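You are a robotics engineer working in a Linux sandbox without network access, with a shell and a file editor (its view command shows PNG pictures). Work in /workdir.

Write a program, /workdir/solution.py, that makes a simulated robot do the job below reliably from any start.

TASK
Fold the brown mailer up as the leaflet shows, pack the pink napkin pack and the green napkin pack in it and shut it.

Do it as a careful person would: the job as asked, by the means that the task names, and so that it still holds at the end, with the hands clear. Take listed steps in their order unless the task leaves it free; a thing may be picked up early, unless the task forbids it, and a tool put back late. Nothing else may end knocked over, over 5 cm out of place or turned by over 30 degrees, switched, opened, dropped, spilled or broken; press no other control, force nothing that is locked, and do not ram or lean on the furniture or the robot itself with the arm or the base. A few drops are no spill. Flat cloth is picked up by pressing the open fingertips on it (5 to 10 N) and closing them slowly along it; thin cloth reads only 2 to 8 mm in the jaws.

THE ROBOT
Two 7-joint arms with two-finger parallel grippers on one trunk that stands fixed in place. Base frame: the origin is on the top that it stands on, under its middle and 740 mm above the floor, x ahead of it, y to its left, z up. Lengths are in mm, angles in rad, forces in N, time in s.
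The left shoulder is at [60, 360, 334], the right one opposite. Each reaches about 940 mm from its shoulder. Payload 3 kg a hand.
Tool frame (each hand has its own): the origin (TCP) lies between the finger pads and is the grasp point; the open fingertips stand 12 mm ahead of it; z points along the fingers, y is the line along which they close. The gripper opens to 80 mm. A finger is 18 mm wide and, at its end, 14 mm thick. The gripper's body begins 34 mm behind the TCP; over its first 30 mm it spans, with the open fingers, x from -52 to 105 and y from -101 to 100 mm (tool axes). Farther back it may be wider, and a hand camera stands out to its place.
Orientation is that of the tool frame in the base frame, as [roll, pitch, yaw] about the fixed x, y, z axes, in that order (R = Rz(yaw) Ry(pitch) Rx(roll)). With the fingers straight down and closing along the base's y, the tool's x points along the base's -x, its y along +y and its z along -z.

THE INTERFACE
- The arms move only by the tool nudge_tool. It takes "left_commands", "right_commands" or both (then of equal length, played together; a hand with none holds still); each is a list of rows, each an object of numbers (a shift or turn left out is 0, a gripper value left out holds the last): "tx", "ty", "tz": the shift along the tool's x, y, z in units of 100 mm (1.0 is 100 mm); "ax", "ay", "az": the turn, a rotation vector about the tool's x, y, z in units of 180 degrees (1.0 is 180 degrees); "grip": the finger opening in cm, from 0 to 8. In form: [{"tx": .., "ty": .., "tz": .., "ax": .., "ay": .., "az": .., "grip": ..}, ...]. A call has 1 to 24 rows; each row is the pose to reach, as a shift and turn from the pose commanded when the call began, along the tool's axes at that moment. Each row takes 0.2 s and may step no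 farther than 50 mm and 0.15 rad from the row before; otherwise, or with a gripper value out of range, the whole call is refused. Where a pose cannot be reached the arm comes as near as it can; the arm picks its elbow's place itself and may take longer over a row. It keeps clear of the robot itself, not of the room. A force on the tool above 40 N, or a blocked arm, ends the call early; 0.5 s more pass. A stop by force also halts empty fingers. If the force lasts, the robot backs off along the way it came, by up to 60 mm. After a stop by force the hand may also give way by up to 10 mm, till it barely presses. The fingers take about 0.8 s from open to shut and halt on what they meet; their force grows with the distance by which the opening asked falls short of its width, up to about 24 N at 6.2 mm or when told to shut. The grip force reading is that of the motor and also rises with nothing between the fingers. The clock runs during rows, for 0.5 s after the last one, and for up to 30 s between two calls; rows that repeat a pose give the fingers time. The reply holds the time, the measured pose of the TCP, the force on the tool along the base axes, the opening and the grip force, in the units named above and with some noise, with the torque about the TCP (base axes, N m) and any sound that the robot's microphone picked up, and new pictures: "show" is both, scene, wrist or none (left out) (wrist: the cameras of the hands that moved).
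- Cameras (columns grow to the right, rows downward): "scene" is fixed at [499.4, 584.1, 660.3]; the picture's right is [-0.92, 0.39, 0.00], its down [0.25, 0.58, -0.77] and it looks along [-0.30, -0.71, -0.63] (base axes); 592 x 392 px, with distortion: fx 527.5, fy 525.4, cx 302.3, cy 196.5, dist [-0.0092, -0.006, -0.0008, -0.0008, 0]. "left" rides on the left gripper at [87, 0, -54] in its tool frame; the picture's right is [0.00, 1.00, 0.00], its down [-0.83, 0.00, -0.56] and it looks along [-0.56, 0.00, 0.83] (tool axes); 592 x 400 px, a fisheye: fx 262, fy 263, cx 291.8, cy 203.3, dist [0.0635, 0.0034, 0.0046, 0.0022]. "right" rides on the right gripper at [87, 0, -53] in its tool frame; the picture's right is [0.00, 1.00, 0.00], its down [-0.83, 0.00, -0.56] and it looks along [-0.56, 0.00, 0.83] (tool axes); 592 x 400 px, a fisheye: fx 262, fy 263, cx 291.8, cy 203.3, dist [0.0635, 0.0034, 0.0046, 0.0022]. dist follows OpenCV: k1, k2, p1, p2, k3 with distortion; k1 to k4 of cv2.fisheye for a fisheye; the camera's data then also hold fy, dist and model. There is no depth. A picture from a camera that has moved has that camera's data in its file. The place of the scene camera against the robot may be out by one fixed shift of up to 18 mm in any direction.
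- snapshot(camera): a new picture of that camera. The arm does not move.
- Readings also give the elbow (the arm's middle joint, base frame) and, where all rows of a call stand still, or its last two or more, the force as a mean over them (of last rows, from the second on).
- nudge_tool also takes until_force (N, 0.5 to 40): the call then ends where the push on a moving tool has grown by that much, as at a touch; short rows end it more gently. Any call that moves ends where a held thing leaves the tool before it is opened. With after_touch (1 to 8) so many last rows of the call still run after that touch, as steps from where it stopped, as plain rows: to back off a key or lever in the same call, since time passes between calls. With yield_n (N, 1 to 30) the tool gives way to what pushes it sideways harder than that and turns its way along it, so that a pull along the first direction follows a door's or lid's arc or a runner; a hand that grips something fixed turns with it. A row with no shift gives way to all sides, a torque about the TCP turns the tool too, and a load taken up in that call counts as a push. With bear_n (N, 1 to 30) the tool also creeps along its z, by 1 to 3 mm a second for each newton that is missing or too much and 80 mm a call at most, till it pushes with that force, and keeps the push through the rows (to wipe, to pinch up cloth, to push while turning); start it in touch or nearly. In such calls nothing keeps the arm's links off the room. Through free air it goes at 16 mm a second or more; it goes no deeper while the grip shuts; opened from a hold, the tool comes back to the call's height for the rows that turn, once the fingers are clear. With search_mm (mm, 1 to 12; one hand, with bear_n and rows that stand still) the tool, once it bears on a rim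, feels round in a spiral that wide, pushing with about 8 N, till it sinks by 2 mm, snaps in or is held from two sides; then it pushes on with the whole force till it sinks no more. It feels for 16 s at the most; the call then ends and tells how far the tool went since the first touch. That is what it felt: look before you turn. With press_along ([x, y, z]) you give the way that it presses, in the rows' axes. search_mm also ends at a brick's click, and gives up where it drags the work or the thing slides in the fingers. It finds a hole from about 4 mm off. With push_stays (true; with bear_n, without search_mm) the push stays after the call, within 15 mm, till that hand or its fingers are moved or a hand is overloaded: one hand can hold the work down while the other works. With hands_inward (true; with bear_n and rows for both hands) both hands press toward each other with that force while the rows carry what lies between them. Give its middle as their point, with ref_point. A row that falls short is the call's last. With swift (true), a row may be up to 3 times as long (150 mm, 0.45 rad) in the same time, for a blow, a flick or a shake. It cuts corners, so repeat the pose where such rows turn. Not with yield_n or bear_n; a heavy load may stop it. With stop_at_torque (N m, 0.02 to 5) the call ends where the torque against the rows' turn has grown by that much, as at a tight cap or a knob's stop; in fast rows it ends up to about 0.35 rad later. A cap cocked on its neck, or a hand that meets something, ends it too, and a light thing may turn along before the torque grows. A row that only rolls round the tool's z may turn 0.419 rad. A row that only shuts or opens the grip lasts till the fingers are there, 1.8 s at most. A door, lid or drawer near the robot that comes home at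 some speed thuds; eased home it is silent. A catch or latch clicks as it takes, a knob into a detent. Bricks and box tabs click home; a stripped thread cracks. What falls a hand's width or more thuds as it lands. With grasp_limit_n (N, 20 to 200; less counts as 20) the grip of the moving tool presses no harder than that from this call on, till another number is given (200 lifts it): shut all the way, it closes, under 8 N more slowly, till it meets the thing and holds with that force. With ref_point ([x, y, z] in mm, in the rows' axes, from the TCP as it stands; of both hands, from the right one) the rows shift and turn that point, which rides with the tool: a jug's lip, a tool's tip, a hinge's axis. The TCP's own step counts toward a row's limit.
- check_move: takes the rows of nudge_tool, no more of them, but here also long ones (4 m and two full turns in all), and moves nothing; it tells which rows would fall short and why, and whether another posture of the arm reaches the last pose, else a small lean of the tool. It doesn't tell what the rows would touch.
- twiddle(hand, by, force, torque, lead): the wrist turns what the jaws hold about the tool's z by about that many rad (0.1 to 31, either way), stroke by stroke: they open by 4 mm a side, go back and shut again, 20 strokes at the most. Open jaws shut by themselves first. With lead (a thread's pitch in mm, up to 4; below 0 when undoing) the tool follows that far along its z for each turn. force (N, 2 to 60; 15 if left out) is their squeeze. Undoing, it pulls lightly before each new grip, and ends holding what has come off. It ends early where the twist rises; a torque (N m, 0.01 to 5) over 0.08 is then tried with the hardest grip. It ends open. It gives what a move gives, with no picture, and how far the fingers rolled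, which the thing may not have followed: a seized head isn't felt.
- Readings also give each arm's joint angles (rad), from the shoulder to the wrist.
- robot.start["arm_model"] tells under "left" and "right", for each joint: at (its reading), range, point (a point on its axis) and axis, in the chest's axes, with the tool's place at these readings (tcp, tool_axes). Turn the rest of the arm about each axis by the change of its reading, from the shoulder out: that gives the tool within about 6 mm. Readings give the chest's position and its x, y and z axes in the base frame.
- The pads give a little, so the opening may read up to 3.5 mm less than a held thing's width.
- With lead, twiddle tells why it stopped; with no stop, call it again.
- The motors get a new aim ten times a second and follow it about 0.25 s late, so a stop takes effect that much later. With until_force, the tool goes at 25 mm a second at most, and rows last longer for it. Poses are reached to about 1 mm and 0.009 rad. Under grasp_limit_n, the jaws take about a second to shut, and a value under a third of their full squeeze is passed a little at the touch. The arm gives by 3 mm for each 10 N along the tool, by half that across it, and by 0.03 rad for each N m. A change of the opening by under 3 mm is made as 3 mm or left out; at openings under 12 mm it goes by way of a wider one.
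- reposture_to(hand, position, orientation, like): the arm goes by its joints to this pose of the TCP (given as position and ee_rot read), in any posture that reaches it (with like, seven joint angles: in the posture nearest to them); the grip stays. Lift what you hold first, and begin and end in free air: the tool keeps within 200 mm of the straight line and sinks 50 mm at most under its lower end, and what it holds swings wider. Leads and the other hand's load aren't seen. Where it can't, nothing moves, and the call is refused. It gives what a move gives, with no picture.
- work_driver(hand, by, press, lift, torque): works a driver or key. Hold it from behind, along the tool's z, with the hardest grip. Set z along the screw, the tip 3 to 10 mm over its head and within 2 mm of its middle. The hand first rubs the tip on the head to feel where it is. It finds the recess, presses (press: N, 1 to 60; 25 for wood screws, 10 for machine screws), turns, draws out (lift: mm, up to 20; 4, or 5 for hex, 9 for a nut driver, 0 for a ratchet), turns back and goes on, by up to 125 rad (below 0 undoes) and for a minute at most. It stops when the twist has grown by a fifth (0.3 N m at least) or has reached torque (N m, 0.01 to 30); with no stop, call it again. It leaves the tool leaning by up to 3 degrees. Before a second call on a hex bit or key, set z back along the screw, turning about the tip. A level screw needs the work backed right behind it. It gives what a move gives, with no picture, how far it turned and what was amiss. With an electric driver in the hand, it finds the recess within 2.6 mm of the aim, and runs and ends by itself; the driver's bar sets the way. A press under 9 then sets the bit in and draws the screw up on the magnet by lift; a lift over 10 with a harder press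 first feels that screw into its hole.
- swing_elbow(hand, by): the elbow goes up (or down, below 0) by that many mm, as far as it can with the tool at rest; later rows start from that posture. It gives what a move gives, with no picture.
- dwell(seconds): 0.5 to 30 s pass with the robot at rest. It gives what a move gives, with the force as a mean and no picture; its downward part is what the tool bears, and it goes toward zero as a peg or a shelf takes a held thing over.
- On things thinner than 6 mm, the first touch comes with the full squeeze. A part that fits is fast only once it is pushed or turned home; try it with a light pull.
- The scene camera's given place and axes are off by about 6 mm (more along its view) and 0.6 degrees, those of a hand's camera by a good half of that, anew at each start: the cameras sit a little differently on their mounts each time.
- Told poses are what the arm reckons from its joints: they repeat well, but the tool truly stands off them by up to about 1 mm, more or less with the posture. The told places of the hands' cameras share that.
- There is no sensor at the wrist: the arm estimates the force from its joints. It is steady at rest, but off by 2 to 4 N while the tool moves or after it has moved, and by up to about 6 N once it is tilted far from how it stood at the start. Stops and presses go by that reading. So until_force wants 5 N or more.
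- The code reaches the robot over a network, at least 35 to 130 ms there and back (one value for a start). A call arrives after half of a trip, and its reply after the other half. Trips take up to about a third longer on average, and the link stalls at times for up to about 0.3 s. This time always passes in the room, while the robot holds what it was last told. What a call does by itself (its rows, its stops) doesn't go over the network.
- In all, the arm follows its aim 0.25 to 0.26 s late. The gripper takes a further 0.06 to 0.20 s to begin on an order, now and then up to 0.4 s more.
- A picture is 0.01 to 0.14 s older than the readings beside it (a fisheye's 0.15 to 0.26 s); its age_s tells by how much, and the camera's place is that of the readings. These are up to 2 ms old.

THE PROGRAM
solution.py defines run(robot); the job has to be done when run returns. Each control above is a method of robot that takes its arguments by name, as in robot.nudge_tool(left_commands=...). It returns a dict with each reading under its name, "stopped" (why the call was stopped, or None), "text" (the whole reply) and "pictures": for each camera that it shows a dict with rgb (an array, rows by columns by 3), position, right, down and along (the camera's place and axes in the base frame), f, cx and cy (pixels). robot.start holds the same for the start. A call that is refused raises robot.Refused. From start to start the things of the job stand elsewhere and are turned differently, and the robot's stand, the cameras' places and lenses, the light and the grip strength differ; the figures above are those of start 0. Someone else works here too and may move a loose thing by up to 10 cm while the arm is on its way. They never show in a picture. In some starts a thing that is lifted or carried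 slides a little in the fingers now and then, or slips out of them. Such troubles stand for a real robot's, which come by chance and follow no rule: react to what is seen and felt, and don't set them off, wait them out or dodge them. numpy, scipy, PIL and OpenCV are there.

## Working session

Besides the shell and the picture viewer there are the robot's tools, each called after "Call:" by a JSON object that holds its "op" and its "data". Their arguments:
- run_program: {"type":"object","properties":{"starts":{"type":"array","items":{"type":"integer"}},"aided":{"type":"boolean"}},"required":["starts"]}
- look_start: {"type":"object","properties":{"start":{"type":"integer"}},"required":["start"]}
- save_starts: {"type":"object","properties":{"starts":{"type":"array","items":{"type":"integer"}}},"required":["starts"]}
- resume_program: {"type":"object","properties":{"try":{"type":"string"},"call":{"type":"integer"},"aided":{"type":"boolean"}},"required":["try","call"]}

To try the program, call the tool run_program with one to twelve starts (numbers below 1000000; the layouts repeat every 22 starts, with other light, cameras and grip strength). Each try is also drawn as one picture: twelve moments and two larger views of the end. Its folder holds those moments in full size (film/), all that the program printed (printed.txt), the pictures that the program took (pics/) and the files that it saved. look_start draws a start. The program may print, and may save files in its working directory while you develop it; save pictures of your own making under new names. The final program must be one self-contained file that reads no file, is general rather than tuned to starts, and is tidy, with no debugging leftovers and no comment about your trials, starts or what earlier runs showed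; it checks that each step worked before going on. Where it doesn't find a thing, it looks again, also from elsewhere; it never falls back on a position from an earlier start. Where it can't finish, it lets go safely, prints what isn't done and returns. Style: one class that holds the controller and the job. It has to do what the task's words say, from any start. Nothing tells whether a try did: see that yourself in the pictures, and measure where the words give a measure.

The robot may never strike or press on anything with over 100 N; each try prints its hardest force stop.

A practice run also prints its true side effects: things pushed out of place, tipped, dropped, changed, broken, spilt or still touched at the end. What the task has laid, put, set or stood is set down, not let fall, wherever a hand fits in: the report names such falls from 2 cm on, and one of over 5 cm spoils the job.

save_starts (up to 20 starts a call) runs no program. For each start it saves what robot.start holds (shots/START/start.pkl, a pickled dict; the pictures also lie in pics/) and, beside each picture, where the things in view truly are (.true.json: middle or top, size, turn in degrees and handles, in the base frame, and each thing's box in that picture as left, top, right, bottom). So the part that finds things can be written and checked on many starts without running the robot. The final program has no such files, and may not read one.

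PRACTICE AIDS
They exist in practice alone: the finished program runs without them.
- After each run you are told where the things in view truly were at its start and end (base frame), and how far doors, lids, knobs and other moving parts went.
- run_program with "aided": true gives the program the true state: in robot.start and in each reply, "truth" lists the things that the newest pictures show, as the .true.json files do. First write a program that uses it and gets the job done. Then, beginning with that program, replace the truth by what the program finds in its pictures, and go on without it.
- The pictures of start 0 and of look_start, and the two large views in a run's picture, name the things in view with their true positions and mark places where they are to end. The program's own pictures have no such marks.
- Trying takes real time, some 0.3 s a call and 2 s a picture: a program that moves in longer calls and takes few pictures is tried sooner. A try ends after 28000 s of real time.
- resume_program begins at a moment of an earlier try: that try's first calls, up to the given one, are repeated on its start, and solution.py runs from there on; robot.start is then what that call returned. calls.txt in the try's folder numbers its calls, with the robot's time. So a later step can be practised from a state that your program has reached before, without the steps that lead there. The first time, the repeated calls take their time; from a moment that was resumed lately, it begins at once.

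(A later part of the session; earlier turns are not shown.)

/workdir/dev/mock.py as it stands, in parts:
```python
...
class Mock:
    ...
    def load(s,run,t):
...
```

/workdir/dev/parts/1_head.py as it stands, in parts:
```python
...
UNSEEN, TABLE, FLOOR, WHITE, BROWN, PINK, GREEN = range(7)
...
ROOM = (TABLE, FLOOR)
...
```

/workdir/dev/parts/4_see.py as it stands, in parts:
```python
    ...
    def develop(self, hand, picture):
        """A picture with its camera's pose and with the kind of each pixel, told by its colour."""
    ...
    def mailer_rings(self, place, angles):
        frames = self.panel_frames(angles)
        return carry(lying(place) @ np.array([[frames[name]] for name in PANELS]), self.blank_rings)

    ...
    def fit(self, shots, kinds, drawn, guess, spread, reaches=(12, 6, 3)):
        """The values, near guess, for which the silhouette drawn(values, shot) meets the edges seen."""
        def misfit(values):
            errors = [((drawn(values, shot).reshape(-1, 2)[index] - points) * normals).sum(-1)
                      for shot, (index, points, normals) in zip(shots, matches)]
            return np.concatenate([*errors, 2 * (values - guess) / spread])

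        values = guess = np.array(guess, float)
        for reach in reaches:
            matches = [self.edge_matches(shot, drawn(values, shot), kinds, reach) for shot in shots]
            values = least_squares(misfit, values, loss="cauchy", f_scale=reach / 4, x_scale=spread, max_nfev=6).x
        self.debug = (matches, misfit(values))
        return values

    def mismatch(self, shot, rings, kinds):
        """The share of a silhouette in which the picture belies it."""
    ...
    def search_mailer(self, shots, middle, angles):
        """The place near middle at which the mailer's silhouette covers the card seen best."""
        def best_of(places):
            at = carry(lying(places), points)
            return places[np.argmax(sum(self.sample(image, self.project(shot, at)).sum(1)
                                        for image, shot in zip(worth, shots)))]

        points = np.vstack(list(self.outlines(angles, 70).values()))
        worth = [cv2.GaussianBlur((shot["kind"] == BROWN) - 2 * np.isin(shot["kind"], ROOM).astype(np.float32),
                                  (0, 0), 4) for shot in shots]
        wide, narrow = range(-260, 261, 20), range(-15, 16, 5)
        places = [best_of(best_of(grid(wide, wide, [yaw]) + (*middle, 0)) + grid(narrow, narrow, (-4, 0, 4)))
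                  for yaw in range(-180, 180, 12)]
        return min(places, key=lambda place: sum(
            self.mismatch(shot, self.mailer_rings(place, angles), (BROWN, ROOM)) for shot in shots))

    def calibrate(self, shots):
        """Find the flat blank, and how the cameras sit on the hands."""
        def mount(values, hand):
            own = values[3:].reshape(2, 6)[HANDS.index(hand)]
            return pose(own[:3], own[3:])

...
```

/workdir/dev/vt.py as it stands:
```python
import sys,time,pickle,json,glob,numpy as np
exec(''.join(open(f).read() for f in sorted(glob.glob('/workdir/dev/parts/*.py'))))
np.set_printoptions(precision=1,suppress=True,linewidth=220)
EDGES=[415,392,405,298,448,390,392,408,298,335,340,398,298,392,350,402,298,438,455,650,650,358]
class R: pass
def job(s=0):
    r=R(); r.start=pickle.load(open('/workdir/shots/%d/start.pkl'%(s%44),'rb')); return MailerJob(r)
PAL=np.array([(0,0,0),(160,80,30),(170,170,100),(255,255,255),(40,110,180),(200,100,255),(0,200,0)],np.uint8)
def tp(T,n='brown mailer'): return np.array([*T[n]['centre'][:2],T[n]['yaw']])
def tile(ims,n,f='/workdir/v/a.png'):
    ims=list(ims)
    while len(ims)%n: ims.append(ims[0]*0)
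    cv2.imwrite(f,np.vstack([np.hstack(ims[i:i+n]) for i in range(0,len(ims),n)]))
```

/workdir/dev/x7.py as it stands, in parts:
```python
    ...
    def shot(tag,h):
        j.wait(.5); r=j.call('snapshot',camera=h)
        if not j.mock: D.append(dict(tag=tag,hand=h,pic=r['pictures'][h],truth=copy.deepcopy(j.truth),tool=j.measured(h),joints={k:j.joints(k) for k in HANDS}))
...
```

View /workdir/v/a.png

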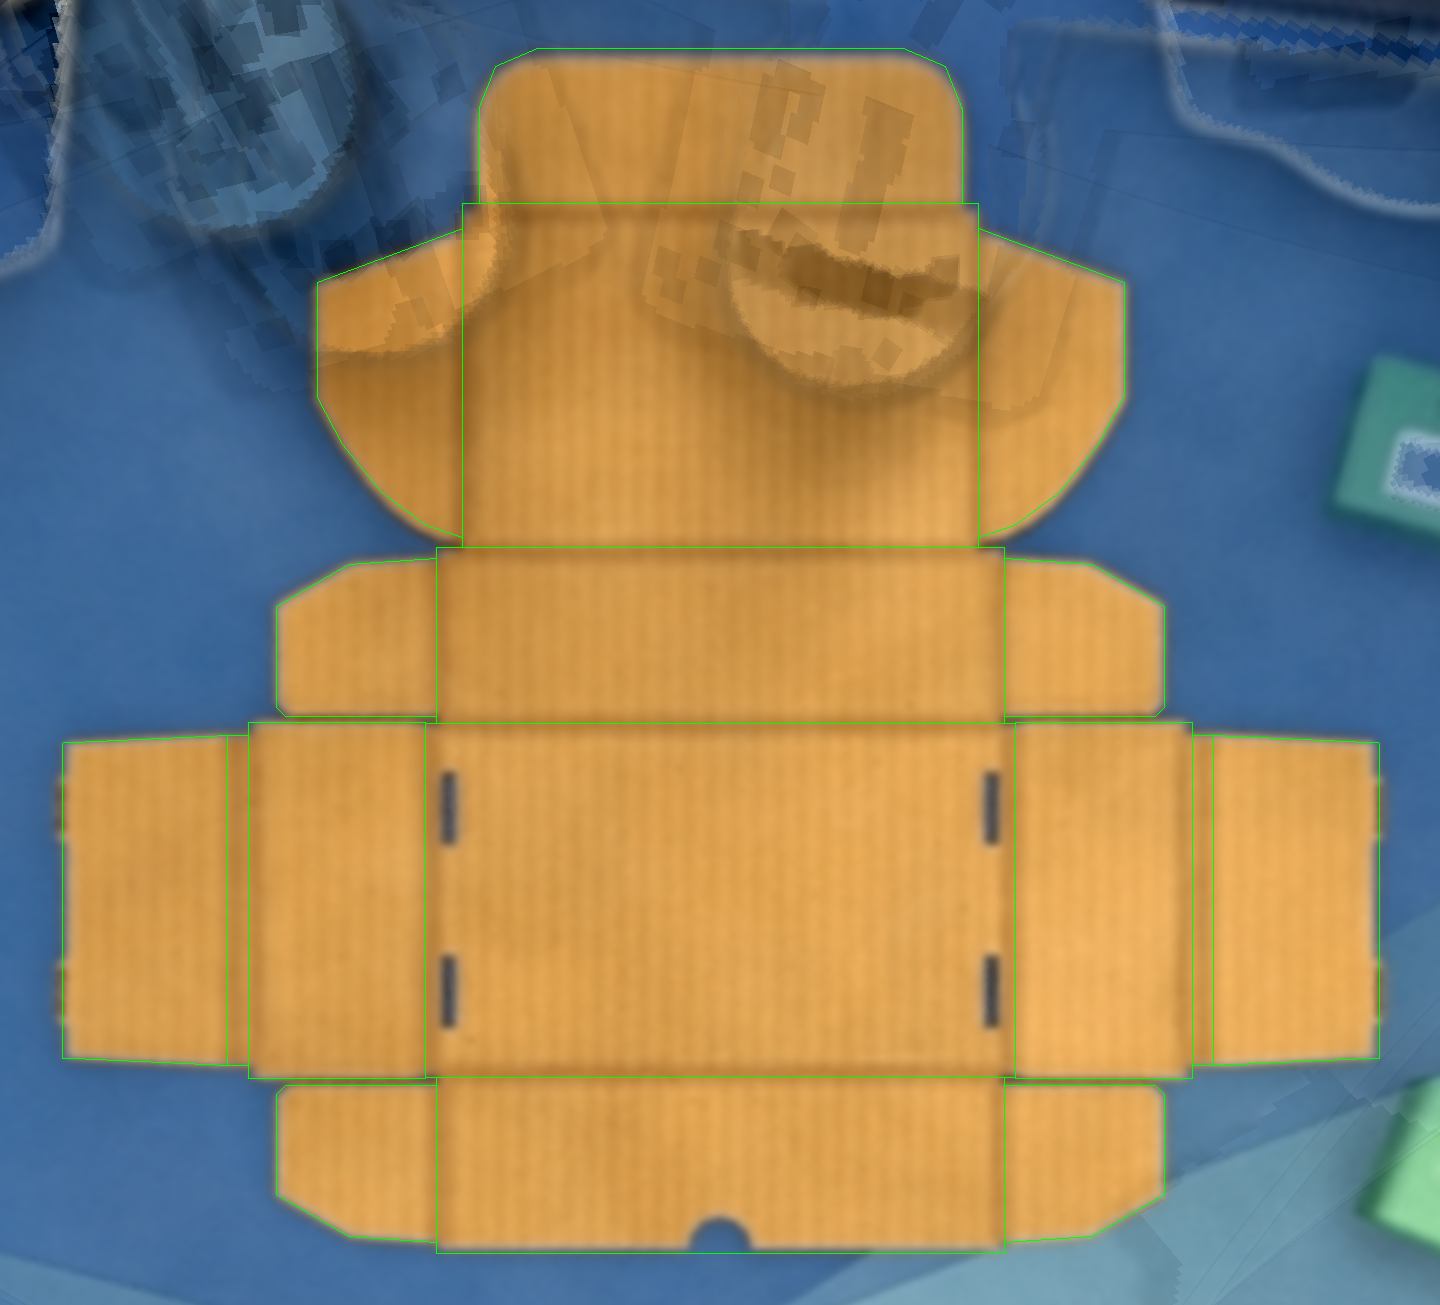

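```bash
cd /workdir/dev; python3 - <<'E'
p='parts/4_see.py'; s=open(p).read()
s=s.replace('''        worth = [cv2.GaussianBlur((shot["kind"] == BROWN) - 2 * np.isin(shot["kind"], ROOM).astype(np.float32),
                                  (0, 0), 4) for shot in shots]
''','''        worth = [cv2.blur(cv2.dilate((shot["kind"] == BROWN) - np.isin(shot["kind"], ROOM).astype(np.float32),
                                     np.ones((7, 7))), (9, 9)) for shot in shots]
''')
s=s.replace('''            errors = [((drawn(values, shot).reshape(-1, 2)[index] - points) * normals).sum(-1)
''','''            errors = [((drawn(values, shot).reshape(-1, 2)[index] - points) * normals).sum(-1) + values[-1]
''')
s=s.replace('''        values = guess = np.array(guess, float)
''','''        values = guess = np.append(guess, FRINGE)
        spread = np.append(spread, FS)
''')
s=s.replace('''        self.debug = (matches, misfit(values))
        return values
''','''        self.debug = (matches, misfit(values), values)
        return values[:-1]
''').replace("values[3:].reshape","values[3:15].reshape")
open(p,'w').write(s)
E
cat > t6.py <<'E'
exec(open('vt.py').read())
FRINGE=0.5;FS=1
ims=[]; res=[]; Z=[]
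for s in (0,3,8,13,14,15,17,19,20,27):
    D=pickle.load(open('/workdir/runs/040_start%d/shots.pkl'%s,'rb')); T=D[-1]['truth']; j=job(s); t=time.time()
    S=[j.develop(d['hand'],d['pic']) for d in D[2:]]; t1=time.time()
    j.place=j.search_mailer(S[:2],(200,0),j.angles); p0=j.place.copy(); t2=time.time()
    j.calibrate(S); e=j.debug[1][:-16]
    print(s,p0-tp(T),j.place-tp(T),*[np.r_[m[:3,3],Rotation.from_matrix(m[:3,:3]).as_rotvec(degrees=True)] for m in j.mounts.values()],'n%d fr%.2f mad%.2f'%(len(e),j.debug[2][-1],np.median(np.abs(e))),np.array([100*j.mismatch(x,j.mailer_rings(j.place,j.angles),(BROWN,ROOM)) for x in S]).max().round(1),'t %.1f %.1f %.1f'%(t1-t,t2-t1,time.time()-t2))
    idx=np.concatenate([m[0] for m in j.debug[0]]); res.append(np.c_[idx,e]); ims+=[(j,x) for x in S]*(s in (13,17,27,0))
res=np.vstack(res); P=j.blank_rings.reshape(-1,3)
im=np.full((1305,1440,3),255,np.uint8)
K=j.blank_rings.shape[2]; key=(res[:,0]//(2*K))*K+res[:,0]%K
for k in np.unique(key).astype(int):
    e=res[key==k,1]
    if len(e)>15 and k%2==0:
        p=j.blank_rings[k//K,0,k%K]; m=-np.median(e); cv2.putText(im,'%.0f'%(m*10*1.7),tuple(np.round((p[:2]*[1,-1]+[238,300])*3).astype(int)),0,.4,(0,0,255) if m>0 else (255,0,0),1)
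cv2.imwrite('/workdir/v/a.png',im)
E
python3 t6.py 2>&1 | grep -v Warn
```

```text
0 [-1. -2. -1.] [-0.   0.7 -0.1] [ 1.5  1.3  2.6  0.1 -0.2 -0.4] [-3.5 -1.9  0.8 -0.3  0.   0.1] n3313 fr0.83 mad0.32 0.1 t 0.2 0.8 0.4
3 [-5. -2.  0.] [ 0.1 -0.3 -0.2] [-0.5 -2.5  1.1 -0.4  0.4 -0.3] [ 2.4 -7.6  8.8 -0.3  0.6  0.5] n2401 fr0.68 mad0.35 0.1 t 0.1 0.8 0.4
8 [-6. -2. -1.] [ 0.1 -1.3  0.1] [ 5.  -0.3  4.  -0.   0.4 -0.5] [ 1.7  2.7  8.6 -0.1  0.2 -0.1] n2187 fr0.72 mad0.39 0.7 t 0.1 0.8 0.4
13 [ 0.  1. -1.] [-1.2 -0.3 -1. ] [ 0.6  0.9 -2.3  0.2 -0.   0.5] [ 1.5 -6.2  2.2  0.1 -0.8  0.8] n3441 fr0.88 mad0.34 0.2 t 0.1 0.8 0.4
14 [-5.  0. -1.] [-1.  -0.1 -0.2] [ 0.8 -0.6  7.3 -0.  -0.4  0.4] [-2.   1.6  5.4 -0.2 -0.2  0.7] n2341 fr0.82 mad0.38 0.3 t 0.1 0.7 0.4
15 [1. 4. 1.] [0.8 0.8 0.8] [ 0.5 -3.  -2.9  0.  -0.1 -0.8] [-1.2 -1.8  2.8 -0.4  0.6 -0.4] n3211 fr0.84 mad0.34 1.4 t 0.1 0.7 0.4
17 [0. 5. 2.] [-1.1 -0.6 -0. ] [ 1.1 -3.4 -0.6 -0.   0.1  0.3] [ 3.7  1.1  4.3 -0.2 -0.6  0.4] n3631 fr0.76 mad0.34 0.1 t 0.1 0.7 0.5
19 [-4. -6.  0.] [ 0.  -0.9  0.2] [-0.7 -6.2  0.4 -0.6  0.4 -0.8] [ 1.5  1.  -7.4 -0.3  0.4  0. ] n2083 fr1.04 mad0.32 3.2 t 0.1 0.7 0.4
20 [-7. -1.  1.] [-0.9  1.8 -0.6] [-0.2 -0.2  3.4 -0.2 -0.2 -0.1] [ 3.3 -3.3  3.  -0.6 -0.6  0.4] n2408 fr0.84 mad0.37 1.2 t 0.1 0.6 0.4
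27 [ 0. -5. -1.] [ 0.1  0.9 -0. ] [-0.1 -0.7  5.6 -0.1  0.2 -0.2] [ 2.  -1.2  1.7 -0.2  0.2 -0.1] n3392 fr0.69 mad0.33 0.5 t 0.1 0.7 0.4
```

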